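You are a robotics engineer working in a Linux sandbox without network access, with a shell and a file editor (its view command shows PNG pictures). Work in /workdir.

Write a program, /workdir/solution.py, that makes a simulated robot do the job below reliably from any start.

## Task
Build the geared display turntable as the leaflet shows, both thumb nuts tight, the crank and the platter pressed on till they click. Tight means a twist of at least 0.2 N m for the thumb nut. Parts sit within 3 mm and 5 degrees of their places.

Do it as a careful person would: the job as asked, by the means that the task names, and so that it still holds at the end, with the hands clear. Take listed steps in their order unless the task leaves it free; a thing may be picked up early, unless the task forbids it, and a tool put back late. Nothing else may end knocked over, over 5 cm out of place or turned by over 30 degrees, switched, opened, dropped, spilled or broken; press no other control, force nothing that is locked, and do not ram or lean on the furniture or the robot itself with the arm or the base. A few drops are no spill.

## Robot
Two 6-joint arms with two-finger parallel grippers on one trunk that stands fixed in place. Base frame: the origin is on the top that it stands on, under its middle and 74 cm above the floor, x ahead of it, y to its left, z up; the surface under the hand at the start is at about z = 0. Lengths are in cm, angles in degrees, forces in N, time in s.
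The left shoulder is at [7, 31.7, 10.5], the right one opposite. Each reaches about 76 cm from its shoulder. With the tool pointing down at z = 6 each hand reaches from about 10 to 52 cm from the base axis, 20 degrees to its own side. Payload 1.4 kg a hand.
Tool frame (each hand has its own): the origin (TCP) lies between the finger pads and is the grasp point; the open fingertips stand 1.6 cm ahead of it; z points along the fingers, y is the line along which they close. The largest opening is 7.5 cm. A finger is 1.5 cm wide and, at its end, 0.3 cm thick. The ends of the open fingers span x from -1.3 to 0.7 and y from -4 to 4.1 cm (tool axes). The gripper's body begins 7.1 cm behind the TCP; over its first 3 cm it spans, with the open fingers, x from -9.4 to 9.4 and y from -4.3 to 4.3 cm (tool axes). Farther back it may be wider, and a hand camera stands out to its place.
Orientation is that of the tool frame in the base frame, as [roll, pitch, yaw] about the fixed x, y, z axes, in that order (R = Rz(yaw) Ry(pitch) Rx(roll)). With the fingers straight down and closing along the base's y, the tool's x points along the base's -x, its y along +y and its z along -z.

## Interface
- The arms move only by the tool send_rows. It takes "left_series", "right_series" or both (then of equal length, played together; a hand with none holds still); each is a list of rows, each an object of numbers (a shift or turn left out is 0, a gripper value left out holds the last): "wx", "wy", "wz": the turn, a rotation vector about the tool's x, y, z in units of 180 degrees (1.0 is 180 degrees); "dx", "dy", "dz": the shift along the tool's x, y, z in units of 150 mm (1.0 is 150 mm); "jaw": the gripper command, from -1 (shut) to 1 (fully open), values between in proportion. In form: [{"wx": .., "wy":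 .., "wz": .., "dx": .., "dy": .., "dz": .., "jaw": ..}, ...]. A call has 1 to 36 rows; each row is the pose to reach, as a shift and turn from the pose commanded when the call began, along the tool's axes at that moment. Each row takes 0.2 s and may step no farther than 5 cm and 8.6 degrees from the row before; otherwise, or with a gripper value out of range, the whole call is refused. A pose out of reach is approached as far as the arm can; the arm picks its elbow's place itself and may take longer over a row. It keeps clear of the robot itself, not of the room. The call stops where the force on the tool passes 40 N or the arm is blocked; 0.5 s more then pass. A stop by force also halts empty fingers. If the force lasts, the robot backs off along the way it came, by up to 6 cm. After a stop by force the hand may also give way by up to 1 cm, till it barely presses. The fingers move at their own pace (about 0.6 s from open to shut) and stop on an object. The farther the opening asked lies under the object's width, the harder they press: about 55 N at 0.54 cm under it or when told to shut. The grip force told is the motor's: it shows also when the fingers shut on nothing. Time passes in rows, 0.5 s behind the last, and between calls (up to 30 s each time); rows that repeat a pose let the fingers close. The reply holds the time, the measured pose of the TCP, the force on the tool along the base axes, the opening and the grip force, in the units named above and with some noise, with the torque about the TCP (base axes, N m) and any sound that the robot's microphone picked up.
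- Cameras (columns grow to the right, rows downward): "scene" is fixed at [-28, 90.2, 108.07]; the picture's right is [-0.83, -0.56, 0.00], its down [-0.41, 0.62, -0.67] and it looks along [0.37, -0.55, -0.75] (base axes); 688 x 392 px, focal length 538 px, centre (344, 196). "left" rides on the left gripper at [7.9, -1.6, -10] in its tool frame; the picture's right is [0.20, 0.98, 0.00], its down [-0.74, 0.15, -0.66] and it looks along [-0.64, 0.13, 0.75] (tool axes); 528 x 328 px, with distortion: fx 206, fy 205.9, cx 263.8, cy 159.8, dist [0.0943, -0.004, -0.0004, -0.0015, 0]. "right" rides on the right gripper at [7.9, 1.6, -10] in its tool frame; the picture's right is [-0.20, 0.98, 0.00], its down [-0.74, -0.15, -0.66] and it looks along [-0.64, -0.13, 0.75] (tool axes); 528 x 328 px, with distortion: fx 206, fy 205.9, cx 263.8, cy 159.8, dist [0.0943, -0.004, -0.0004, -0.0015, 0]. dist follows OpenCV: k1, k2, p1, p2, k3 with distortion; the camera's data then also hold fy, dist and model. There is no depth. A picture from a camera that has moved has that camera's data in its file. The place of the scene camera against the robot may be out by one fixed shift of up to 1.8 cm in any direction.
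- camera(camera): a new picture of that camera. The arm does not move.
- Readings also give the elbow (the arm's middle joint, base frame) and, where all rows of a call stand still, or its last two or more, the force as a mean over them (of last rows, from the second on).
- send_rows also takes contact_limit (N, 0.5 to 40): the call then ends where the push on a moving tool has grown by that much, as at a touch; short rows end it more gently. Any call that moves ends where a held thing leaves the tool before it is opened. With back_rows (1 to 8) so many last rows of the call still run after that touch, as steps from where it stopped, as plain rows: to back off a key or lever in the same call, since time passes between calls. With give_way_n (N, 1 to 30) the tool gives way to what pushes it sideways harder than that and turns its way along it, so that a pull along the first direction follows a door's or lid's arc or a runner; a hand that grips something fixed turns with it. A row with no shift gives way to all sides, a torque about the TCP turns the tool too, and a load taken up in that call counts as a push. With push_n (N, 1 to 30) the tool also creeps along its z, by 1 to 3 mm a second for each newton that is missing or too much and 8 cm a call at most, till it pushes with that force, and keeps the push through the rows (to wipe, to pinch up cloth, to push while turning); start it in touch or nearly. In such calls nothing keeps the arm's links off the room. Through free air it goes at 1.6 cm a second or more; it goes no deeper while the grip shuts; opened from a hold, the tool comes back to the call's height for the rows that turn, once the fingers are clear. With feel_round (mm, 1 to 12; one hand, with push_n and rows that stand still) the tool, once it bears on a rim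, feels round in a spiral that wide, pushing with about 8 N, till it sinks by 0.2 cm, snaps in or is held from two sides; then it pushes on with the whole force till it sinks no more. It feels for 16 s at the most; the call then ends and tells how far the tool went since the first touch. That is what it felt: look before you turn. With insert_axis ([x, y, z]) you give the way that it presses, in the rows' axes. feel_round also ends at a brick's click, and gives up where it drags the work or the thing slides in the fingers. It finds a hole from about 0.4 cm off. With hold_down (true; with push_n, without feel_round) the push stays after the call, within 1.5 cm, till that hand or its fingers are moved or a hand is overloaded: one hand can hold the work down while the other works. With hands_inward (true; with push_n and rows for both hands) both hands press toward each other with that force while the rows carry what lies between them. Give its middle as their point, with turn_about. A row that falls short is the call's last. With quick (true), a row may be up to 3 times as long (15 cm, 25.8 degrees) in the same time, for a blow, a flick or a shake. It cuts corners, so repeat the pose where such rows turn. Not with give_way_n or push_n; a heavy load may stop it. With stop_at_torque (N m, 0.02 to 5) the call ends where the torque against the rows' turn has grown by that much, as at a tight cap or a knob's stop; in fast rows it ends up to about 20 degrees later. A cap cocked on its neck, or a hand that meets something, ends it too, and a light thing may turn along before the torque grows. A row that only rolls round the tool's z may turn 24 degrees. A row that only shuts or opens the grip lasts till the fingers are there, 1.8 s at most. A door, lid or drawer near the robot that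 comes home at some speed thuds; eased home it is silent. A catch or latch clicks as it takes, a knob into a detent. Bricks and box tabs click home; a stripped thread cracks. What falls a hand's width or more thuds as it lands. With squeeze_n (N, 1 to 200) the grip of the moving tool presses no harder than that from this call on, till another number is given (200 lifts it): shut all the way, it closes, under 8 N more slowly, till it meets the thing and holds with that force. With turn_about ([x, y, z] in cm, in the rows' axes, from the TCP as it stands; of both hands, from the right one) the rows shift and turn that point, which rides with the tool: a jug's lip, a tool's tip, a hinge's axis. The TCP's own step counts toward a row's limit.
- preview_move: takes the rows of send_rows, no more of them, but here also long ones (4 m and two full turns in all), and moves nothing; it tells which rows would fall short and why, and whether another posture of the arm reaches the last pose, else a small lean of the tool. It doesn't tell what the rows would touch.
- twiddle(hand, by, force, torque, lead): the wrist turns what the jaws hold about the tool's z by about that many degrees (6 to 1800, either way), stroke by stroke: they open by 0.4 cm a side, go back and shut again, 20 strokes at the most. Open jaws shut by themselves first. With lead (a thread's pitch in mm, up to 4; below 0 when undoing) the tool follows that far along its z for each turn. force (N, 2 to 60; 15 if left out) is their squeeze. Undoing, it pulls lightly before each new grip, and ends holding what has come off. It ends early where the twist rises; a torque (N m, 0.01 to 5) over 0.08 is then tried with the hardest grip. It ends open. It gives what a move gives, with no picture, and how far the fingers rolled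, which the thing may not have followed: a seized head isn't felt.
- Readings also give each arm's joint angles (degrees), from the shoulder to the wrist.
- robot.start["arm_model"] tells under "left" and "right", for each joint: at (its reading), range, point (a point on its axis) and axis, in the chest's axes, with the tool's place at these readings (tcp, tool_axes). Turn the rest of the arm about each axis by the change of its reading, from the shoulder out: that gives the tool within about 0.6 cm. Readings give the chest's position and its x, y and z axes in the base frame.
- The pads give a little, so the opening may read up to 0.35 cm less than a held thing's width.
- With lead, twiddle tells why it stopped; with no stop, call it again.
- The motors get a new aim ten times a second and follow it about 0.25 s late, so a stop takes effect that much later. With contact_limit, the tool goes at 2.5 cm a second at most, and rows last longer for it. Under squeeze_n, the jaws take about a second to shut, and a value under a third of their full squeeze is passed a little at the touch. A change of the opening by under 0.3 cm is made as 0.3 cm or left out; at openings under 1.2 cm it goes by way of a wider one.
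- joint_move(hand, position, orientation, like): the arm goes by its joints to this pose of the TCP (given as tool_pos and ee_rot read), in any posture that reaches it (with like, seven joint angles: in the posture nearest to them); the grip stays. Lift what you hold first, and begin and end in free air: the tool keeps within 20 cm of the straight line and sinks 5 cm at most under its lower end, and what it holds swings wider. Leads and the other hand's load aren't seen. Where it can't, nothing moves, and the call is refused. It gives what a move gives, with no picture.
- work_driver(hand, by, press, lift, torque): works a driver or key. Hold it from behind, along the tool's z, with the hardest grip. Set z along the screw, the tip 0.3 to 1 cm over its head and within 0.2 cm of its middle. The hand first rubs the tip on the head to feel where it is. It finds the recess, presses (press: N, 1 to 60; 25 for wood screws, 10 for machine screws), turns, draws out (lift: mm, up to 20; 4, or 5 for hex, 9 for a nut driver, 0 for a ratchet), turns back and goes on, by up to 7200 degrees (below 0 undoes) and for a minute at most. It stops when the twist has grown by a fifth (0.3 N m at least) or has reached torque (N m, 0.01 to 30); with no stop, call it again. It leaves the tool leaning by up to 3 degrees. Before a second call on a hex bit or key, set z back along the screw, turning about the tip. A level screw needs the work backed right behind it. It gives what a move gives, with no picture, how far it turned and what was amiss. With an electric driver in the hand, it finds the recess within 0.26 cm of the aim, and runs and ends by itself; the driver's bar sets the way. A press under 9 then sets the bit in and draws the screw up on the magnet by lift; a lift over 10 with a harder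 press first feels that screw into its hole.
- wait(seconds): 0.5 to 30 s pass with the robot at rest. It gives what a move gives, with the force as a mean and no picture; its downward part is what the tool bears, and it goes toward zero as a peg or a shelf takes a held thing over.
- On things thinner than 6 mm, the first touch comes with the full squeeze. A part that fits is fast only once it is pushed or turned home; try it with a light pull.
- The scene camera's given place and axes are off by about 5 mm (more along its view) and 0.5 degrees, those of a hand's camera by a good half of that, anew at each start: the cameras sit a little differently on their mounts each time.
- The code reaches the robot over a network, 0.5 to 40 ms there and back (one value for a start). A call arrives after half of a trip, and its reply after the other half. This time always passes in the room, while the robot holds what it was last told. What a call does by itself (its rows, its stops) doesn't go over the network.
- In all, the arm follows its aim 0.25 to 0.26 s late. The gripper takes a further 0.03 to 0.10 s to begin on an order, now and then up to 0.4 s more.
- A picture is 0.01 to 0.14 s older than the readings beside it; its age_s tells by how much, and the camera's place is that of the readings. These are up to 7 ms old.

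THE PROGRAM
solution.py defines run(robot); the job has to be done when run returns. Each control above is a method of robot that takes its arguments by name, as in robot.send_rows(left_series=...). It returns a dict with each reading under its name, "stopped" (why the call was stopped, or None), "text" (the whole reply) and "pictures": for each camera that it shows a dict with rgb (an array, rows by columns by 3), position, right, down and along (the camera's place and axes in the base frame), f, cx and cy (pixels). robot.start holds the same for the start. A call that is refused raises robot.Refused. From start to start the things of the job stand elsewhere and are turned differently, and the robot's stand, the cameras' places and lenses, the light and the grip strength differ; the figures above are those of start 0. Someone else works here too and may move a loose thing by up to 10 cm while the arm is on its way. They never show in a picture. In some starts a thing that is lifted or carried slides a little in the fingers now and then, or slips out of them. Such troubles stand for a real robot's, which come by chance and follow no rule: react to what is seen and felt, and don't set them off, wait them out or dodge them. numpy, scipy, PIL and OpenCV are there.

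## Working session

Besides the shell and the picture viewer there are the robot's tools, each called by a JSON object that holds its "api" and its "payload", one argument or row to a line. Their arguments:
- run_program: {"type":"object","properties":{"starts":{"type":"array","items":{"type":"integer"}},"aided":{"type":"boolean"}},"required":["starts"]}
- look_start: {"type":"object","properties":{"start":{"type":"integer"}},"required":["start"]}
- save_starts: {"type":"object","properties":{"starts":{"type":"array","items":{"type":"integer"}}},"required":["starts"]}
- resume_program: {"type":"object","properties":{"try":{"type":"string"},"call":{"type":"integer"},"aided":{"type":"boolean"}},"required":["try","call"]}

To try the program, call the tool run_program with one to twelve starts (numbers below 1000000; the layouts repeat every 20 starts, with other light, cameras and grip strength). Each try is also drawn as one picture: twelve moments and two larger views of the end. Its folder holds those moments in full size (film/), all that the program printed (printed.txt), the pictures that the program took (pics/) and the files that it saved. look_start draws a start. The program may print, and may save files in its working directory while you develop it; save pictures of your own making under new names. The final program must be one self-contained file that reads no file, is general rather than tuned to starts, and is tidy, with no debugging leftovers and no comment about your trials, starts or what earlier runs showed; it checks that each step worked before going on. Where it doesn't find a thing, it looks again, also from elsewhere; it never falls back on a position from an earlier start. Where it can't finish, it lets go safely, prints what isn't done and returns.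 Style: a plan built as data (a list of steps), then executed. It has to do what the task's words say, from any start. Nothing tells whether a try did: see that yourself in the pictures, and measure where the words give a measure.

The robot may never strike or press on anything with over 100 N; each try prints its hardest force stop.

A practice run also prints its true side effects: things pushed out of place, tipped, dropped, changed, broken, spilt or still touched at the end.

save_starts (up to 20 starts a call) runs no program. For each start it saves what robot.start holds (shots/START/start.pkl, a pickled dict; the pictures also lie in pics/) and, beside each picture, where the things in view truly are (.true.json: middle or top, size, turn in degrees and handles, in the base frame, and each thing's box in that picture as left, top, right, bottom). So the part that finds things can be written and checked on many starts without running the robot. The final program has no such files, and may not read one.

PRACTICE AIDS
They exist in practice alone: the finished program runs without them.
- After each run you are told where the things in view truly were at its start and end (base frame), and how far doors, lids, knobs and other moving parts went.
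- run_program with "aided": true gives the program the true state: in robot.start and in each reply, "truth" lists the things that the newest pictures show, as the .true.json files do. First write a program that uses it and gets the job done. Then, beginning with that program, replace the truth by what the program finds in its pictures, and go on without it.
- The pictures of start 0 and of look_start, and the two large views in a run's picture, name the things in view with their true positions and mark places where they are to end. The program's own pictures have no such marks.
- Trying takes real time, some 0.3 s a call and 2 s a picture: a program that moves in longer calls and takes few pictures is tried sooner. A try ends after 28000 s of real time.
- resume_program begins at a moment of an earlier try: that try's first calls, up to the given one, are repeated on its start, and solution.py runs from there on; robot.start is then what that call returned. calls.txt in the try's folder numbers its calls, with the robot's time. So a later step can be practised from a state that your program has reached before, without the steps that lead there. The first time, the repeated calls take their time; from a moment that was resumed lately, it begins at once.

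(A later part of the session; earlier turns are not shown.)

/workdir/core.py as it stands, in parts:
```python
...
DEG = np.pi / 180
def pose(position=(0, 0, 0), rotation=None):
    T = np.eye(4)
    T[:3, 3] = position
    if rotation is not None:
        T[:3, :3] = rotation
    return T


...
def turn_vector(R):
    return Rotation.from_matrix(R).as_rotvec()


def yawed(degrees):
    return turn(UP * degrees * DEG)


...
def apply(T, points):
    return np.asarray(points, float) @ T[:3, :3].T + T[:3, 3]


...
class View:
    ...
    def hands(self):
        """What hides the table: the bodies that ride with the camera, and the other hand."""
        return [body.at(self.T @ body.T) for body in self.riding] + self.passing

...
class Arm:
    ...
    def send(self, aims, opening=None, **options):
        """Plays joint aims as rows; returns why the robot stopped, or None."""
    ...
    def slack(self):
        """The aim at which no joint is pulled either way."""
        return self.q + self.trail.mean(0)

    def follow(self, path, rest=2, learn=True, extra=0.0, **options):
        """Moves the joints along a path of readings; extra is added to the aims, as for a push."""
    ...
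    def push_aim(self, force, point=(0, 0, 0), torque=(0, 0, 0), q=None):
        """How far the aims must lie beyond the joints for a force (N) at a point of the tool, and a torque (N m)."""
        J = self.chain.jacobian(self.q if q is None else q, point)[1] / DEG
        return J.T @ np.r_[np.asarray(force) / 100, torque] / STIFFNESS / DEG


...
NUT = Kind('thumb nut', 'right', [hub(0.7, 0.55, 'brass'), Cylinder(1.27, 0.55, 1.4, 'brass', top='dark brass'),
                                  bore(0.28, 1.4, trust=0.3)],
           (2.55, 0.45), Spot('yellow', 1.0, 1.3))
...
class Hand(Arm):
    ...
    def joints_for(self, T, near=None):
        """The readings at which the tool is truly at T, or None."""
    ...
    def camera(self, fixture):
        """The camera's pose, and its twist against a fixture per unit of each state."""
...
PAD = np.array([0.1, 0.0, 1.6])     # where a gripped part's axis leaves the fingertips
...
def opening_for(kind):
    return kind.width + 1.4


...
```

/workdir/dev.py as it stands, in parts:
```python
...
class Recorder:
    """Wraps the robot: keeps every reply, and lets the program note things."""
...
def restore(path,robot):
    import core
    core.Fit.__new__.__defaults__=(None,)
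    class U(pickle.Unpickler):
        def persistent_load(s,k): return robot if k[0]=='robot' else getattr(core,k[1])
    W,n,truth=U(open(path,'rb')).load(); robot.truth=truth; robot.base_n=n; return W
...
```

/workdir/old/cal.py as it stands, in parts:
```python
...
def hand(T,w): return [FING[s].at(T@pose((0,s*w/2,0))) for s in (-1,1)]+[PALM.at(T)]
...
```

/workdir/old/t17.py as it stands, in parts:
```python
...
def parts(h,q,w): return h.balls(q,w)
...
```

View /workdir/start0/pics/000_scene.png

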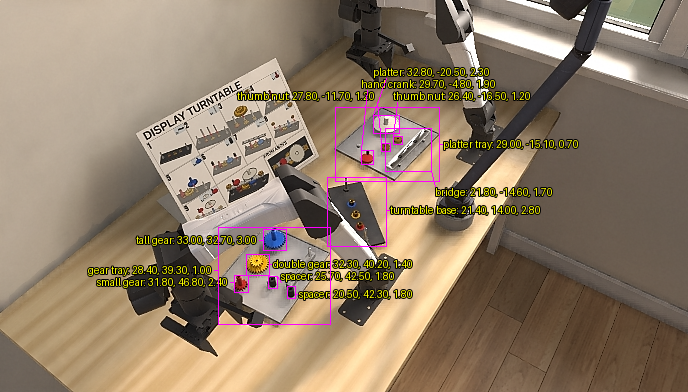

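```bash
cd /workdir && ls runs | tail -12 && ls runs/023_start27 && tail -30 runs/023_start27/printed.txt && cat rv.py ml.py t26.py && ls v | head -50
```

```text
012_start27
013_start32
014_start27
015_start27
016_start27
017_start27
018_start27
019_start27
020_start27
021_start27
022_start27
023_start27
calls.pkl
calls.txt
film
film.png
pics
printed.txt
solution.py
stateC.pkl
stateD.pkl
1 16 0.72 5.2 [0.02, -0.11, -0.15] 2.5 9.3 [-1.0, -1.0, -4.5] [0.09, 0.06, 0.03] [-1.85, -0.07] ([18.2, -4.0, 5.8], 54.0, 0)
2 21 0.7 5.16 [-0.01, -0.01, -0.05] 2.5 14.1 [-0.8, -2.0, -0.7] [0.05, 0.05, 0.05] [-2.72, -0.11] ([18.2, -4.0, 5.7], -126.0, 0)
3 26 0.7 5.11 [-0.04, -0.05, -0.09] 2.5 14.2 [0.0, -0.4, -0.2] [0.03, 0.06, 0.08] [-2.96, -0.05] ([18.2, -4.0, 5.7], 54.0, 0)
4 32 0.65 5.06 [-0.03, -0.1, -0.21] 2.46 13.2 [0.8, -1.5, -3.5] [0.02, 0.05, 0.09] [-2.44, -0.03] ([18.2, -4.0, 5.6], -125.0, 0)
5 37 0.69 5.01 [0.0, -0.05, -0.09] 2.46 13.5 [-0.4, -0.8, -0.1] [0.0, 0.04, 0.07] [-2.79, -0.07] ([18.2, -4.0, 5.6], 55.0, 0)
6 42 0.67 4.96 [-0.02, -0.04, -0.1] 2.46 13.7 [-0.6, -1.3, 0.5] [0.0, 0.08, 0.07] [-3.02, -0.07] ([18.2, -4.0, 5.5], -125.0, 0)
7 47 0.65 4.91 [0.0, 0.09, -0.04] 2.5 13.4 [0.4, 0.1, 0.8] [0.03, 0.03, 0.03] [-2.13, -0.08] ([18.2, -4.0, 5.5], 55.0, 0)
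8 53 0.63 4.86 [0.04, -0.17, -0.03] 2.46 13.0 [0.3, -0.9, -2.2] [0.02, 0.04, 0.05] [-1.99, -0.07] ([18.2, -4.0, 5.4], -125.0, 0)
9 58 0.64 4.82 [0.02, -0.04, -0.07] 2.46 13.2 [0.5, -0.9, -0.2] [0.04, 0.07, 0.08] [-2.74, -0.0] ([18.2, -4.0, 5.4], 55.0, 0)
10 64 0.61 4.76 [-0.08, -0.11, -0.02] 2.5 9.2 [-1.0, -1.2, -4.0] [0.07, 0.02, 0.04] [-2.04, -0.07] ([18.2, -4.0, 5.3], -125.0, 0)
11 69 0.59 4.73 [0.0, -0.01, 0.01] 2.46 13.1 [0.6, -0.5, -0.2] [0.05, 0.06, 0.09] [-2.27, -0.05] ([18.2, -4.0, 5.3], 55.0, 0)
12 74 0.57 4.67 [0.0, 0.01, -0.1] 2.5 10.5 [0.6, -0.5, -0.1] [0.05, 0.01, 0.13] [-1.54, -0.16] ([18.2, -4.0, 5.3], 36.0, 0)
C 76
2.5 51.1
0 [-0.03, -0.04, -1.29] [-0.1, -1.3, -0.2] [-0.01, 0.07, 0.3] [-0.65, 0.6, 0.31, -0.16, -0.09, -0.23] [([29.6, -19.5, 2.5], 38.0, 0), ([25.0, 1.7, 2.8], 40.0, 0), ([18.2, -3.9, 5.3], 35.0, 0)]
1 [0.02, -0.0, -1.34] [-0.6, 0.0, 0.3] [-0.04, 0.02, 0.27] [-0.18, 0.22, 0.18, -0.07, -0.02, -0.25] [([29.6, -19.5, 2.5], 38.0, 0), ([25.0, 1.7, 2.8], 40.0, 0), ([18.2, -3.9, 5.3], 33.0, 0)]
2 [-0.01, 0.02, -1.09] [-0.1, 0.2, 0.6] [-0.05, 0.05, 0.26] [-0.03, -0.25, -0.15, 0.07, -0.02, -0.28] [([29.6, -19.5, 2.5], 38.0, 0), ([25.0, 1.7, 2.8], 40.0, 0), ([18.2, -3.9, 5.3], 32.0, 0)]
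3 [-0.0, -0.03, -1.0] [0.2, -1.4, -1.1] [0.22, -0.1, 0.26] [0.12, -0.05, 0.02, 0.01, 0.04, -0.3] [([29.6, -19.5, 2.5], 38.0, 0), ([25.0, 1.7, 2.8], 40.0, 0), ([18.2, -3.9, 5.3], 31.0, 0)]
4 [-0.02, 0.04, -1.1] [-1.3, -0.6, -0.2] [0.13, -0.04, 0.32] [-0.19, -0.04, -0.01, 0.01, -0.04, -0.29] [([29.6, -19.5, 2.5], 38.0, 0), ([25.0, 1.7, 2.8], 40.0, 0), ([18.2, -3.9, 5.3], 30.0, 0)]
5 [0.0, -0.01, -1.21] [0.7, -1.0, 0.3] [0.14, -0.06, 0.32] [0.37, -0.22, -0.05, 0.04, 0.07, -0.26] [([29.6, -19.5, 2.5], 38.0, 0), ([25.0, 1.7, 2.8], 40.0, 0), ([18.2, -3.9, 5.3], 29.0, 0)]
6 [0.02, 0.02, -0.98] [0.6, -0.7, -0.7] [0.08, 0.03, 0.34] [-0.16, 0.18, 0.04, -0.04, -0.03, -0.3] [([29.6, -19.5, 2.5], 38.0, 0), ([25.0, 1.7, 2.8], 40.0, 0), ([18.2, -3.9, 5.3], 28.0, 0)]
7 [-0.02, -0.03, -0.99] [0.6, 0.1, 0.7] [0.0, 0.01, 0.3] [-0.03, -0.22, -0.17, 0.07, -0.0, -0.3] [([29.6, -19.5, 2.5], 38.0, 0), ([25.0, 1.7, 2.8], 40.0, 0), ([18.2, -3.9, 5.3], 27.0, 0)]
8 [-0.01, -0.06, -0.85] [0.5, -1.4, 0.7] [0.07, 0.02, 0.35] [-0.07, 0.04, 0.03, -0.0, -0.0, -0.33] [([29.6, -19.5, 2.5], 38.0, 0), ([25.0, 1.7, 2.8], 40.0, 0), ([18.2, -3.9, 5.3], 27.0, 0)]
9 [-0.0, 0.02, -0.85] [0.0, -0.2, 0.7] [0.11, -0.02, 0.36] [-0.1, 0.02, -0.07, 0.0, -0.02, -0.33] [([29.6, -19.5, 2.5], 38.0, 0), ([25.0, 1.7, 2.8], 40.0, 0), ([18.2, -3.9, 5.3], 26.0, 0)]
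10 [0.02, -0.02, -0.6] [-0.4, 0.7, -1.5] [0.09, -0.01, 0.34] [-0.13, 0.18, 0.07, -0.04, -0.02, -0.37] [([29.6, -19.5, 2.5], 38.0, 0), ([25.0, 1.7, 2.8], 40.0, 0), ([18.2, -3.9, 5.3], 25.0, 0)]
11 [-0.07, -0.03, -0.79] [-0.7, -0.7, -0.6] [0.22, 0.0, 0.37] [-0.18, -0.21, -0.07, 0.07, -0.03, -0.34] [([29.6, -19.5, 2.5], 38.0, 0), ([25.0, 1.7, 2.8], 40.0, 0), ([18.2, -3.9, 5.3], 25.0, 0)]
12 [-0.03, -0.05, -0.86] [0.3, -0.1, 0.0] [0.19, -0.01, 0.34] [0.11, -0.13, -0.13, 0.05, 0.03, -0.32] [([29.6, -19.5, 2.5], 38.0, 0), ([25.0, 1.7, 2.8], 40.0, 0), ([18.2, -3.9, 5.3], 24.0, 0)]
13 [-0.0, -0.0, -0.94] [-0.2, 0.5, 0.0] [0.12, 0.03, 0.33] [0.01, 0.06, 0.09, -0.02, 0.01, -0.31] [([29.6, -19.5, 2.5], 38.0, 0), ([25.0, 1.7, 2.8], 40.0, 0), ([18.2, -3.9, 5.3], 24.0, 0)]
[([29.6, -19.5, 2.5], 38.0, 0), ([25.0, 1.7, 2.8], 40.0, 0), ([18.2, -3.9, 5.3], 24.0, 0)]
D 109
"""replay solution.main on a run, and draw the held part in each refit"""
import sys
from tl import *
import dev, importlib.util
def load(run):
    spec=importlib.util.spec_from_file_location('sol',f'/workdir/runs/{run}/solution.py'); m=importlib.util.module_from_spec(spec); spec.loader.exec_module(m); return m
def raw(run,ns,scale=2,cols=2,crop=None,gamma=1):
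    s,c=dev.read(run); ims=[];lab=[]
    for n in ns:
        name,kw,r=c[n-1]
        for cam,p in r['pictures'].items():
            a=np.asarray(p['rgb']); 
            if crop: a=a[crop[1]:crop[3],crop[0]:crop[2]]
            ims.append((255*(a/255)**gamma).astype(np.uint8)); lab.append(f'{n} {cam}')
    sheet(ims,cols=cols,scale=scale,labels=lab)
def cams(run):
    s,c=dev.read(run); return [(i+1,kw['camera'][0]) for i,(n,kw,r) in enumerate(c) if n=='camera']
if __name__=='__main__':
    print(cams(sys.argv[1]))
    if len(sys.argv)>2: raw(sys.argv[1],list(map(int,sys.argv[2:])),1.5)
import pickle, numpy as np
from PIL import Image, ImageDraw
def load(run): return pickle.load(open(f'runs/{run}/log.pkl','rb'))
def pics(D,tag=None):
    return [e for e in D['log'] if e['r'].get('pictures') and (tag is None or e['tag']==tag)]
def sheet(arrs,out='/workdir/v/a.png',cols=4,scale=1.0,labels=None):
    ims=[Image.fromarray(a).resize((int(a.shape[1]*scale),int(a.shape[0]*scale)),Image.BICUBIC) for a in arrs]
    w=max(i.width for i in ims);h=max(i.height for i in ims)
    W=Image.new('RGB',(w*cols,h*((len(ims)+cols-1)//cols)))
    for i,im in enumerate(ims):
        ImageDraw.Draw(im).text((3,3),str(i if labels is None else labels[i]),fill=(0,255,0))
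        W.paste(im,(w*(i%cols),h*(i//cols)))
    W.save(out)
from rp import *
L=collect(sys.argv[1]); print([(e['n'],e['part'].name,round(e['fit'].share,2)) for e in L][-40:])
show(L,list(map(int,sys.argv[2:])) or [e['n'] for e in L][-6:])
a.png
b.png
base_views.pkl
base_views2.pkl
base_views3.pkl
base_views4.pkl
finger.pkl
guard.pkl
o1.txt
o2.txt
s0.png
scenes0.png
scenes1.png
tray_views.pkl
tray_views2.pkl
tray_views3.pkl
```

```bash
cd /workdir && tail -3 runs/023_start27/calls.txt && cat > solution.py <<'EOF'
import sys,time; sys.path.insert(0,'/workdir')
from core import *
import dev
def f(x): return np.round(x,2).tolist()
FROM=('023_start27','D')
def main(R):
    W=dev.restore(f'/workdir/runs/{FROM[0]}/state{FROM[1]}.pkl',R)
    def nut(): return [(t['centre'][:2],t['yaw']) for t in R.truth if t['name'] in('thumb nut','turntable base') and t['centre'][2]>2.6 and t['centre'][2]<8]
    part=W.parts[9]; hand=W.hands['right']
    hand.send([hand.aim]*4,opening=0,squeeze_n=200); print(hand.width,hand['grasp_force'])
    for tq in (0.1,0.15,0.2,0.2,0.25,0.25,0.3,0.3,0.35,0.35,0.4,0.4,0.45,0.45,0.5,0.5,0.6,0.6,0.7,0.7,0.8,0.9,1.0):
        T=hand.T; c=apply(T,PAD); goal=hand.joints_for(pose(c)@pose(rotation=yawed(-0.3))@pose(-c)@T,hand.q); before=hand.q
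        s=hand.follow([goal],learn=False,rest=6,extra=hand.push_aim((0,0,0),PAD,(0,0,-tq)))
        text=hand.link.reading['text']; tq_read=hand['ft_torque']
        R.camera(camera='right')
        print(tq,f(turn_vector(hand.T[:3,:3]@T[:3,:3].T)[2]/DEG),tq_read,nut(),s,[l for l in text.split('\n') if 'sound' in l.lower() or 'crack' in l.lower()])
    print(text)
    hand.send([hand.slack()]*3); hand.send([hand.aim]*3,opening=opening_for(NUT)); R.camera(camera='right'); print(nut())
    return W
def run(robot): main(dev.Recorder(robot))
EOF
```

```text
763 1308.3 s send_rows
764 1309.6 s send_rows
765 1309.7 s camera
```

{"api": "resume_program", "payload": {
  "try": "023_start27",
  "call": 765,
  "aided": true
}}

```text
start 27: the program ran to its end; ended at 1360 s after 50 calls; force stops 0; side effects: none; picture: runs/024_start27/film.png
truly, at the start (base frame, cm): turntable base middle [25.0, 1.6, 2.8], turned 40.0 degrees; axle middle [21.3, 30.8, 3.0], turned -92.0 degrees; axle middle [21.1, 26.8, 3.0], turned -92.0 degrees; axle middle [21.0, 22.8, 3.0], turned -92.0 degrees; small gear middle [31.6, 36.6, 2.4], turned -92.0 degrees; double gear middle [31.4, 29.9, 1.4], turned -92.0 degrees; tall gear middle [31.2, 22.4, 3.0], turned -92.0 degrees; spacer middle [25.2, 36.9, 1.8], turned -56.0 degrees; spacer middle [25.9, 26.6, 1.8], turned -92.0 degrees; bridge middle [22.3, -22.5, 1.7], turned -90.0 degrees; thumb nut middle [28.1, -14.0, 1.2], turned -90.0 degrees; thumb nut middle [29.5, -19.5, 1.2], turned 37.0 degrees; hand crank middle [35.0, -15.5, 1.9], turned -90.0 degrees; platter middle [31.7, -29.7, 2.3], turned -68.0 degrees; gear tray middle [27.4, 29.6, 1.0], turned -92.0 degrees; platter tray middle [29.5, -22.5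, 0.7], turned -90.0 degrees
truly, at the end (base frame, cm): turntable base middle [25.0, 1.7, 2.8], turned 39.0 degrees; axle middle [24.6, 1.3, 3.1], turned 175.0 degrees; small gear middle [21.5, -1.2, 4.1], turned -177.0 degrees; double gear middle [24.5, 1.3, 3.1], turned -147.0 degrees; tall gear middle [27.7, 3.9, 4.7], turned -125.0 degrees; spacer middle [31.8, 7.2, 2.9], turned -129.0 degrees; spacer middle [18.2, -3.9, 2.8], turned -152.0 degrees; bridge middle [25.0, 1.6, 4.3], turned 39.0 degrees; thumb nut middle [28.1, -14.0, 1.2], turned -90.0 degrees; thumb nut middle [18.2, -3.9, 5.3], turned 14.0 degrees; hand crank middle [35.0, -15.5, 1.9], turned -90.0 degrees; platter middle [31.7, -29.7, 2.3], turned -68.0 degrees; gear tray middle [27.4, 29.6, 1.0], turned -92.0 degrees; platter tray middle [29.5, -22.5, 0.7], turned -90.0 degrees; turntable leaflet middle [56.0, 3.8, 13.3], turned -98.0 degrees
 23.0)] None []
0.2 -0.3 [0.12, -0.05, 0.21] [([25.0, 1.7], 40.0), ([18.2, -3.9], 23.0)] None []
0.25 -0.4 [0.23, -0.14, 0.25] [([25.0, 1.7], 40.0), ([18.2, -3.9], 23.0)] None []
0.25 -0.29 [0.12, -0.09, 0.22] [([25.0, 1.7], 40.0), ([18.2, -3.9], 22.0)] None []
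0.3 -0.41 [0.18, -0.12, 0.23] [([25.0, 1.7], 40.0), ([18.2, -3.9], 22.0)] None []
0.3 -0.41 [-0.08, 0.05, 0.26] [([25.0, 1.7], 40.0), ([18.2, -3.9], 22.0)] None []
0.35 -0.51 [-0.07, 0.08, 0.3] [([25.0, 1.7], 40.0), ([18.2, -3.9], 21.0)] None []
0.35 -0.59 [0.15, -0.1, 0.31] [([25.0, 1.7], 40.0), ([18.2, -3.9], 21.0)] None []
0.4 -0.7 [0.21, -0.11, 0.32] [([25.0, 1.7], 40.0), ([18.2, -3.9], 20.0)] None []
0.4 -0.66 [0.22, -0.12, 0.3] [([25.0, 1.7], 40.0), ([18.2, -3.9], 20.0)] None []
0.45 -0.92 [0.07, 0.03, 0.31] [([25.0, 1.7], 40.0), ([18.2, -3.9], 19.0)] None []
0.45 -1.09 [0.05, 0.02, 0.28] [([25.0, 1.7], 40.0), ([18.2, -3.9], 19.0)] None []
0.5 -1.6 [0.03, 0.04, 0.29] [([25.0, 1.7], 39.0), ([18.2, -3.9], 19.0)] None []
0.5 -1.89 [0.0, 0.01, 0.2] [([25.0, 1.7], 39.0), ([18.2, -3.9], 18.0)] None []
0.6 -2.37 [0.18, -0.14, 0.18] [([25.0, 1.7], 39.0), ([18.2, -3.9], 18.0)] None []
0.6 -2.91 [0.14, -0.14, 0.12] [([25.0, 1.7], 39.0), ([18.2, -3.9], 18.0)] None []
0.7 -3.39 [0.07, -0.06, 0.16] [([25.0, 1.7], 39.0), ([18.2, -3.9], 18.0)] None []
0.7 -2.75 [0.15, -0.17, 0.31] [([25.0, 1.7], 39.0), ([18.2, -3.9], 18.0)] None []
0.8 -2.36 [0.1, 0.01, 0.45] [([25.0, 1.7], 39.0), ([18.2, -3.9], 17.0)] None []
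0.9 -2.42 [0.02, 0.11, 0.53] [([25.0, 1.7], 39.0), ([18.2, -3.9], 16.0)] None []
1.0 -2.7 [0.03, 0.07, 0.56] [([25.0, 1.7], 39.0), ([18.2, -3.9], 14.0)] None []
clock: 1357.4
left_tool_pos: [24.52, 43.0, 13.09]
left_ee_rot: [-177.6, 11.4, -143.8]
left_force: [0.3, -0.7, -0.4]
left_mean force: [-0.09, 0.25, 0.17]
left_ft_torque: [0.0, 0.02, -0.04]
left_grip_width: 7.49
left_grasp_force: 0.1
left_joint angles: [-36.8, -10.9, 0.0, 112.2, 67.4, 87.5, -0.6]
left_elbow: [3.59, 28.2, 36.42]
right_tool_pos: [17.06, -2.49, 6.96]
right_ee_rot: [-178.3, 12.9, -67.1]
right_force: [0.4, 0.1, 0.1]
right_mean force: [-0.55, -0.72, 0.1]
right_ft_torque: [0.03, 0.07, 0.56]
right_grip_width: 2.42
right_grasp_force: 51.4
right_joint angles: [69.6, 3.7, 0.0, 112.5, 53.1, 82.4, -42.4]
right_elbow: [7.3, -26.51, 36.79]
right joints allow a turn about the tool's z of: [170.0, -80.0]
chest position: [0.01, -0.01, 10.5]
chest axes: [[1.0, 0.0, 0.0], [0.0, 1.0, 0.0], [0.0, 0.0, 1.0]]
[([25.0, 1.7], 39.0), ([18.2, -3.9], 14.0)]
```

```bash
cd /workdir && cat runs/016_start27/solution.py; echo ------; cat runs/018_start27/solution.py; echo ------; cat runs/020_start27/solution.py; tail -12 runs/020_start27/printed.txt; cat rp.py tl.py
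```

```text
import sys,time; sys.path.insert(0,'/workdir')
from core import *
import dev
def f(x): return np.round(x,2).tolist()
FROM=None
def main(R):
    t0=time.process_time()
    if FROM: W=dev.restore(f'/workdir/runs/{FROM[0]}/state{FROM[1]}.pkl',R)
    else:
        W=Handling(R)
        W.parts=[Part(f'{k.name} {i}',k) for i,k in enumerate([AXLE]*3+[DOUBLE_GEAR,SMALL_GEAR,TALL_GEAR,SPACER,SPACER,BRIDGE,NUT,NUT,CRANK,PLATTER])]
        W.survey()
    rh=Handling.refit_held
    def refit_held(s,hand,part,views,sure):
        T=rh(s,hand,part,views,sure); print('  held',R.n,len(views),f'{part.fit.share:.2f}/{part.fit.found:.0f}',f((inverse(W.base.T)@T)[:3,3]),f(lean(T)),f(part.local[:3,3])); return T
    Handling.refit_held=refit_held
    places=[(RED_X,1,2.3),(YELLOW_X,1,2.3),(BLUE_X,1,2.3),(YELLOW_X,2.3,5.3),(RED_X,2.3,5.3),(BLUE_X,2.3,5.3),(-STUD_X,1.7,5.6),(STUD_X,1.7,5.6)]
    for k,(part,(x,z,entry)) in enumerate(zip(W.parts,places)):
        if part.fitted: continue
        dev.save(W,f'state{k}.pkl')
        hand=W.hands['left']; seat=pose((x,0,z)); n0=R.n
        grip=W.pick(hand,part,W.base.T@seat); print(part.name,n0,f(grip),hand.width,f(part.local[:3,3]))
        low=grasp_pose(part.kind,W.base.T@seat,grip.placing,grip.pitch)
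        W.go(hand,shifted(low,UP*(entry+2-z)))
        W.look(hand,W.base)
        ob=W.other(hand); hands=[ob,hand]
        back=W.post(ob,part,apply(W.base.T,(x,0,entry)),[hand.q,hand.joints_for(low,hand.q),hand.joints_for(raised(low),hand.q)])
        T=W.refit_held(hand,part,W.stereo(hands),False)
        W.hover(hand,part,T,seat,entry,0.9,0.08)
        for attempt in range(3):
            W.line_up(hand,hands,part,seat,entry)
            ok=hand.bear_down(part.local[:3,3],part.T[2,3]-entry+0.3,5); print('  in',ok,R.n)
            T=W.refit_held(hand,part,W.stereo(hands),True)
            if ok: break
            W.move(hand,W.line(hand,shifted(hand.T,UP*0.6),0.3),learn=False)
        else: return
        print('  sunk',W.sink(hand,part,z+0.05,5)); T=W.refit_held(hand,part,W.stereo(hands),True)
        hand.send([hand.slack()]*2); hand.send([hand.aim]*2,opening=opening_for(part.kind))
        part.put(T,W.base); part.fitted=True
        W.move(hand,W.line(hand,shifted(hand.T,UP*3),0.7))
        V=W.stereo(hands); fit=W.fit_part(part,V,T,spread_of((.1,.1,.3),(2,2,.5))); part.put(fit.T); print('  final',f(part.local[:3,3]),f(lean(fit.T)),f(fit.share))
        if back: W.move(ob,back)
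    dev.save(W,f'state8.pkl'); print(R.n,'cpu',round(time.process_time()-t0))
    return W
def run(robot): main(dev.Recorder(robot))
------
import sys,time; sys.path.insert(0,'/workdir')
from core import *
import dev
def f(x): return np.round(x,2).tolist()
FROM=('016_start27',8)
def main(R):
    t0=time.process_time()
    W=dev.restore(f'/workdir/runs/{FROM[0]}/state{FROM[1]}.pkl',R); W.__class__=Job
    for p,s in zip(W.parts,PLAN): p.name=s.name
    rh=Handling.refit_held
    def refit_held(s,hand,part,views,sure):
        T=rh(s,hand,part,views,sure); U=inverse(W.base.T)@T; e=dev.berr(W,part)
        print('  held',R.n,len(views),f'{part.fit.share:.2f}/{part.fit.found:.0f}',f(U[:3,3]),f(turn_vector(U[:3,:3])/DEG),'err',f(e[:3]@W.base.T[:3,:3])); return T
    Handling.refit_held=refit_held
    k=8; step,part=PLAN[k],W.parts[k]
    seat=pose((step.x,0,step.seat))
    for _ in W.visit(W.hands['left'],W.base.T[:3,3]+UP,(0,)):
        V=[W.look(W.hands['left'],W.base)]
        for p in W.parts[3:6]: W.refit_fitted(p,V)
    w,grip=W.plan_grip(part,part.T,W.base.T@seat); print(w,grip.hand.side,grip[1:]); hand=grip.hand
    W.park(W.other(hand))
    W.pick(part,grip); print(R.n,hand.width)
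    back=W.approach(step,part); hands=[W.other(hand),hand]
    dev.save(W,'stateA.pkl'); print('A',R.n)
    for e in step.entries:
        W.enter(step,part,e); print('entered',R.n,f(W.spot(step,e)))
    print('sunk',W.sink(part,seat[:3,3]+UP*.05,5)); W.watch(part)
    hand.send([hand.slack()]*2); hand.send([hand.aim]*2,opening=opening_for(part.kind))
    T=part.T; part.put(T,W.base); part.fitted=True
    W.move(hand,W.line(hand,shifted(hand.T,UP*3),0.7))
    V=W.stereo(hands); fit=W.fit_part(part,V,T,spread_of((.1,.1,.3),(2,2,.5))); part.put(fit.T); print('  final',f(part.local[:3,3]),f(lean(fit.T)),f(fit.share))
    if back: W.move(W.other(hand),back)
    dev.save(W,f'state9.pkl'); print(R.n,'cpu',round(time.process_time()-t0))
    return W
def run(robot): main(dev.Recorder(robot))
------
import sys,time; sys.path.insert(0,'/workdir')
from core import *
import dev
def f(x): return np.round(x,2).tolist()
FROM=('018_start27',9)
def main(R):
    t0=time.process_time()
    W=dev.restore(f'/workdir/runs/{FROM[0]}/state{FROM[1]}.pkl',R)
    rh=Handling.refit_held
    def refit_held(s,hand,part,views,sure):
        T=rh(s,hand,part,views,sure); U=inverse(W.base.T)@T; e=dev.berr(W,part)
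        print('  held',R.n,len(views),f'{part.fit.share:.2f}/{part.fit.found:.0f}',f(U[:3,3]),f(lean(U)),'err',f(e[:3]@W.base.T[:3,:3]),f(part.local[:3,3])); return T
    Handling.refit_held=refit_held
    k=9; step,part=PLAN[k],W.parts[k]
    seat=pose((step.x,0,step.seat))
    w,grip=W.plan_grip(part,part.T,W.base.T@seat,(0,)); print(w,grip.hand.side,grip[1:]); hand=grip.hand
    W.park(W.other(hand))
    W.pick(part,grip); print(R.n,hand.width)
    back=W.approach(step,part); hands=[W.other(hand),hand]
    entry=step.entries[0]; hole=(0,0,0)
    for across in (0.03, 0.04, 0.05, 0.07):
        views = W.watch(part)
        if W.hover(part, W.spot(step, entry), hole, 0.3, across): break
    dev.save(W,'stateA.pkl'); print('A',R.n)
    print(hand.bear_down(apply(part.local, hole), part.T[2,3] - step.seat, 3)); W.watch(part)
    dev.save(W,'stateB.pkl'); print('B',R.n,f(hand.q))
    def nut(): return [(t['centre'],t['yaw'],t['tilt'],t['foot_top_z']) for t in R.truth if t['name']=='thumb nut' and t['centre'][2]>3]
    print(nut())
    r=W.link.call('twiddle',hand=hand.side,by=360,lead=1,force=15); print(r['text'][:900]); W.link.call('camera',camera='left'); print(nut())
    r=W.link.call('twiddle',hand=hand.side,by=720,lead=1,force=15); print(r['text'][:300]); W.link.call('camera',camera='left'); print(nut())
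    return W
def run(robot): main(dev.Recorder(robot))
[([18.3, -3.8, 8.3], 51.0, 0, [7.6, 9.0]), ([18.2, -4.0, 5.8], 60.0, 0, [5.1, 6.4])]
clock: 1085.3
left_tool_pos: [26.01, 11.45, 12.07]
left_ee_rot: [-177.3, 52.0, 63.5]
left_force: [-0.6, -0.3, -0.3]
left_mean force: [-0.18, 0.04, 0.19]
left_ft_torque: [0.07, 0.02, -0.01]
left_grip_width: 7.49
left_grasp_force: 0.1
left_joint angles: [20.8, 3.6, 0.0, 108.9, 79.0, 38.9, -102.6]
left
[([18.3, -3.8, 8.3], 51.0, 0, [7.6, 9.0]), ([18.2, -4.0, 5.6], 137.0, 0, [4.9, 6.3])]
"""replay a run's own solution.main with the present core; collects the held fits"""
from rv import *
import core
def collect(run,upto=10**9,quiet=True):
    m=load(run); R=dev.Replay(run); out=[]; orig=core.Eyes.fit_part
    def fit_part(s,part,views,T,root,thorough=True,slip=None):
        fit=orig(s,part,views,T,root,thorough,slip); out.append(dict(n=R.n,part=part,views=[copy.copy(v) for v in views],T0=T,root=root,fit=fit,base=s.base.T,around=s.standing(but=part),W=s,truth=list(R.truth)))
        if R.n>=upto: raise dev.Done()
        return fit
    core.Eyes.fit_part=fit_part; sv=dev.save; dev.save=lambda *a:None
    import io,contextlib
    try:
        with contextlib.redirect_stdout(io.StringIO() if quiet else sys.stdout): m.main(R)
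    except (dev.Done,core.Trouble) as e: print('done',e)
    finally: core.Eyes.fit_part=orig; dev.save=sv
    return out

def show(L,ns,scale=6,cols=4,pad=14,gamma=.8):
    ims=[];lab=[]
    for e in L:
        if e['n'] in ns:
            for v in e['views']:
                b=e['part'].body(e['fit'].T if v is e['views'][-1] else nudged(e['fit'].T,e['fit'].slip)); p=v.project(apply(b.T,np.vstack([s.corners() for s in b.solids])))
                lo=np.maximum(p.min(0)-pad,0).astype(int); hi=np.minimum(p.max(0)+pad,v.size).astype(int)
                if (hi-lo).min()<4: continue
                ims.append(draw(v,[b],e['around'],min(scale,max(1,int(480/(hi-lo).max()))),(*lo,*hi),gamma=gamma)); lab.append(f"{e['n']} {v.hand.side} {e['fit'].share:.2f}/{e['fit'].found:.0f}")
    sheet(ims,cols=cols,labels=lab)
import os
os.environ["OPENBLAS_NUM_THREADS"]="1"
import pickle, numpy as np, cv2, time
from core import *
from ml import *
cv2.setNumThreads(1)
np.set_printoptions(precision=2, suppress=True, linewidth=200)
def toolT(last,h): return pose(last[h+'_tool_pos'],Rotation.from_euler('xyz',last[h+'_ee_rot'],degrees=True).as_matrix())
def draw(view,bodies,around=(),scale=3,crop=None,match=True,gamma=1.0):
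    H,W=view.rgb.shape[:2]
    E=[Edges(view,b,list(around)+list(bodies)+view.hands) for b in bodies]
    E=[e for e in E if len(e)]
    if crop=='auto':
        if E:
            p=np.vstack([e.lines()[0] for e in E]); lo=np.maximum(p.min(0)-12,0).astype(int); hi=np.minimum(p.max(0)+12,[W,H]).astype(int)
            crop=(lo[0],lo[1],hi[0],hi[1])
        else: crop=None
    x0,y0,x1,y1=crop or (0,0,W,H)
    x0=max(x0,0);y0=max(y0,0)
    a=(255*(view.rgb[y0:y1,x0:x1].clip(0,255)/255)**gamma).astype(np.uint8)
    im=cv2.resize(a,None,fx=scale,fy=scale,interpolation=cv2.INTER_CUBIC)
    for e in E:
        p,n,o,s=e.match(0.8)
        for pp,oo,ss in zip(p,o,s):
            q=((pp-[x0,y0]+.5)*scale-.5)*16
            good=ss>0.25 and abs(oo)<1
            cv2.circle(im,tuple(q.astype(int).tolist()),14 if scale>2 else 10,(0,255,0) if good or not match else (255,0,255),-1,cv2.LINE_AA,4)
    return im
```

```bash
cd /workdir && cat runs/016_start27/printed.txt | tail -70; cat runs/018_start27/printed.txt | tail -30
```

```text
  held 118 2 0.66/53 [-0.52, -0.15, 3.09] 0.99 [0.6, 0.01, 4.2]
  held 133 2 0.60/48 [-0.65, 0.02, 2.53] 1.09 [0.59, 0.01, 4.2]
  held 146 2 0.61/48 [-0.5, -0.11, 2.52] 1.4 [0.58, -0.0, 4.2]
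  held 157 2 0.64/51 [-0.52, -0.02, 2.53] 1.33 [0.57, 0.01, 4.21]
  in True 166
  held 168 2 0.61/32 [-0.52, 0.07, 1.84] 0.85 [0.49, -0.01, 4.27]
  sunk True
  held 173 2 0.72/25 [-0.53, 0.05, 1.03] 0.81 [0.48, 0.0, 4.27]
  final [-0.52, 0.04, 1.07] 1.13 0.75
axle 2 179 [10.0, 19.7, -51.46] 0.47 [0.56, -0.0, 4.23]
  held 194 2 0.69/51 [3.43, 0.04, 4.51] 0.78 [0.4, -0.01, 4.2]
  held 199 2 0.66/49 [3.45, -0.14, 3.11] 0.54 [0.47, 0.03, 4.2]
  held 206 2 0.67/50 [3.5, -0.08, 2.6] 0.21 [0.46, 0.01, 4.21]
  in True 208
  held 210 2 0.60/31 [3.49, -0.04, 1.79] 0.39 [0.45, -0.0, 4.4]
  sunk True
  held 215 2 0.61/20 [3.49, -0.05, 0.9] 0.21 [0.45, 0.01, 4.41]
  final [3.51, -0.02, 0.93] 0.62 0.7
double gear 3 221 [10.0, -0.97, -58.25] 3.0 [0.22, 0.0, 2.65]
  held 246 2 0.69/170 [-0.69, 0.2, 6.95] 0.22 [0.19, 0.05, 2.75]
  held 256 2 0.71/173 [-0.65, -0.09, 6.03] 0.99 [0.19, 0.04, 2.76]
  held 264 2 0.70/171 [-0.55, -0.08, 5.76] 0.62 [0.19, 0.04, 2.76]
  held 269 2 0.68/165 [-0.55, -0.09, 5.76] 0.68 [0.19, 0.04, 2.75]
  held 272 2 0.68/166 [-0.54, -0.09, 5.77] 0.67 [0.19, 0.04, 2.75]
  in True 276
  held 278 2 0.71/173 [-0.51, 0.12, 4.77] 1.21 [0.2, 0.04, 2.73]
  sunk True
  held 282 2 0.80/171 [-0.54, 0.0, 2.32] 1.13 [0.2, 0.03, 2.72]
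  final [-0.5, -0.0, 2.32] 0.38 0.71
small gear 4 288 [10.0, 13.6, -64.81] 1.01 [0.46, 0.0, 3.56]
  held 306 2 0.55/69 [-4.63, -0.07, 7.46] 0.73 [0.37, 0.02, 3.5]
  held 313 2 0.62/98 [-4.64, -0.19, 6.09] 1.24 [0.37, 0.0, 3.53]
  held 322 2 0.62/99 [-4.54, 0.02, 5.59] 0.9 [0.36, 0.0, 3.54]
  held 328 2 0.62/99 [-4.55, -0.06, 5.58] 1.26 [0.36, 0.0, 3.54]
  held 333 2 0.62/98 [-4.51, -0.06, 5.57] 1.46 [0.35, 0.01, 3.54]
  in True 336
  held 338 2 0.61/95 [-4.52, -0.04, 4.83] 2.61 [0.21, -0.01, 3.43]
  sunk False
  held 345 2 0.54/90 [-4.56, -0.14, 2.38] 0.69 [0.28, 0.01, 3.49]
  final [-4.54, -0.11, 2.35] 1.43 0.65
tall gear 5 351 [10.0, -17.34, -51.62] 1.05 [0.71, 0.0, 4.64]
  held 366 2 0.66/168 [3.39, 0.09, 7.49] 0.36 [0.7, 0.05, 4.62]
  held 373 2 0.66/169 [3.39, -0.17, 6.25] 1.86 [0.7, 0.04, 4.63]
  held 387 2 0.64/161 [3.53, -0.09, 5.71] 0.96 [0.69, 0.05, 4.63]
  held 393 2 0.65/165 [3.53, -0.08, 5.7] 0.97 [0.69, 0.04, 4.63]
  in True 396
  held 398 2 0.65/160 [3.54, 0.07, 4.79] 0.64 [0.68, 0.05, 4.64]
  sunk True
  held 402 2 0.68/156 [3.54, 0.02, 2.34] 0.53 [0.66, 0.04, 4.65]
  final [3.57, -0.01, 2.32] 0.31 0.7
spacer 6 408 [10.0, -9.92, -71.53] 1.48 [0.35, 0.0, 2.83]
  held 423 2 0.70/74 [-8.79, 0.08, 8.03] 1.91 [0.34, 0.03, 2.82]
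  held 432 2 0.65/68 [-8.88, -0.1, 6.65] 1.98 [0.34, 0.03, 2.8]
  held 441 2 0.68/70 [-8.9, -0.02, 6.0] 0.97 [0.33, 0.02, 2.8]
  held 445 2 0.67/70 [-8.86, -0.03, 6.0] 0.95 [0.33, 0.02, 2.81]
  in True 449
  held 451 2 0.69/69 [-8.82, 0.07, 5.16] 0.62 [0.33, 0.02, 2.8]
  sunk True
  held 457 2 0.53/44 [-8.86, -0.02, 1.75] 0.54 [0.29, 0.03, 2.85]
  final [-8.83, -0.01, 1.71] 0.66 0.69
spacer 7 463 [10.0, 19.36, -57.78] 1.44 [0.31, 0.0, 2.88]
  held 480 2 0.77/64 [8.93, 0.09, 8.49] 3.81 [0.35, 0.03, 2.78]
  held 484 2 0.73/61 [8.82, -0.18, 6.55] 1.92 [0.35, 0.02, 2.78]
  held 490 2 0.70/58 [8.79, -0.05, 5.93] 0.77 [0.35, 0.0, 2.77]
  in True 493
  held 495 2 0.68/55 [8.77, 0.06, 5.13] 0.82 [0.34, 0.0, 2.78]
  sunk True
  held 500 2 0.55/34 [8.77, 0.01, 1.79] 0.64 [0.31, 0.0, 2.77]
  final [8.76, 0.0, 1.78] 1.1 0.6
506 cpu 163
11.044788901377842 right ((-2.4, 0, -0.3), 0, np.float64(-87.83837426002621), np.float64(38.09442764376734))
12 2.5
  held 17 2 0.67/215 [-0.11, 0.27, 9.8] [0.43, -0.39, 0.59] err [-0.15, -0.09, 0.36]
A 26
  held 28 2 0.77/226 [0.26, 0.11, 7.71] [0.04, -0.79, 0.2] err [-0.08, -0.13, 0.16]
  held 34 2 0.79/236 [0.04, -0.05, 7.71] [-0.54, -0.33, -0.19] err [-0.02, -0.13, 0.16]
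  held 39 2 0.78/230 [0.0, -0.01, 7.69] [-0.4, -0.22, 0.11] err [0.02, -0.15, 0.14]
  held 45 2 0.78/232 [0.03, 0.14, 7.69] [0.05, -0.33, 0.16] err [-0.02, -0.08, 0.14]
  held 51 2 0.82/248 [-0.04, 0.07, 7.0] [-0.5, 0.65, 0.04] err [-0.08, -0.15, 0.16]
entered 51 [0.0, 0.02, 7.3]
  held 53 2 0.81/245 [-0.01, 0.06, 6.99] [-0.49, 0.64, 0.04] err [-0.06, -0.16, 0.14]
  held 62 2 0.80/231 [-0.0, -0.03, 6.21] [-0.01, -0.08, -0.07] err [-0.07, -0.1, 0.16]
  held 70 2 0.80/227 [0.02, -0.02, 6.24] [0.06, -0.12, -0.08] err [-0.04, -0.1, 0.09]
  held 80 2 0.81/226 [0.04, 0.03, 6.51] [0.3, -0.53, -0.12] err [-0.03, -0.05, 0.16]
  held 85 2 0.82/238 [-0.1, 0.0, 5.76] [-0.12, 0.62, -0.15] err [-0.08, -0.14, 0.22]
entered 85 [-0.02, -0.0, 6.1]
  held 87 2 0.81/234 [-0.07, -0.0, 5.71] [-0.11, 0.65, -0.16] err [-0.05, -0.14, 0.17]
  held 100 2 0.83/240 [0.07, 0.02, 6.04] [-0.06, -0.12, 0.07] err [0.01, -0.06, 0.09]
  held 103 2 0.82/236 [0.06, 0.02, 6.03] [-0.02, -0.09, 0.09] err [-0.06, -0.14, 0.09]
  held 110 2 0.76/209 [-0.15, -0.03, 4.97] [-0.66, 1.56, 0.02] err [-0.06, -0.09, 0.23]
entered 110 [0.0, 0.0, 5.6]
sunk True
  held 113 2 0.69/181 [0.03, -0.03, 4.2] [-0.12, 0.36, -0.01] err [-0.03, -0.1, 0.05]
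  final [0.02, -0.02, 4.2] 1.05 0.73
119 cpu 40
```

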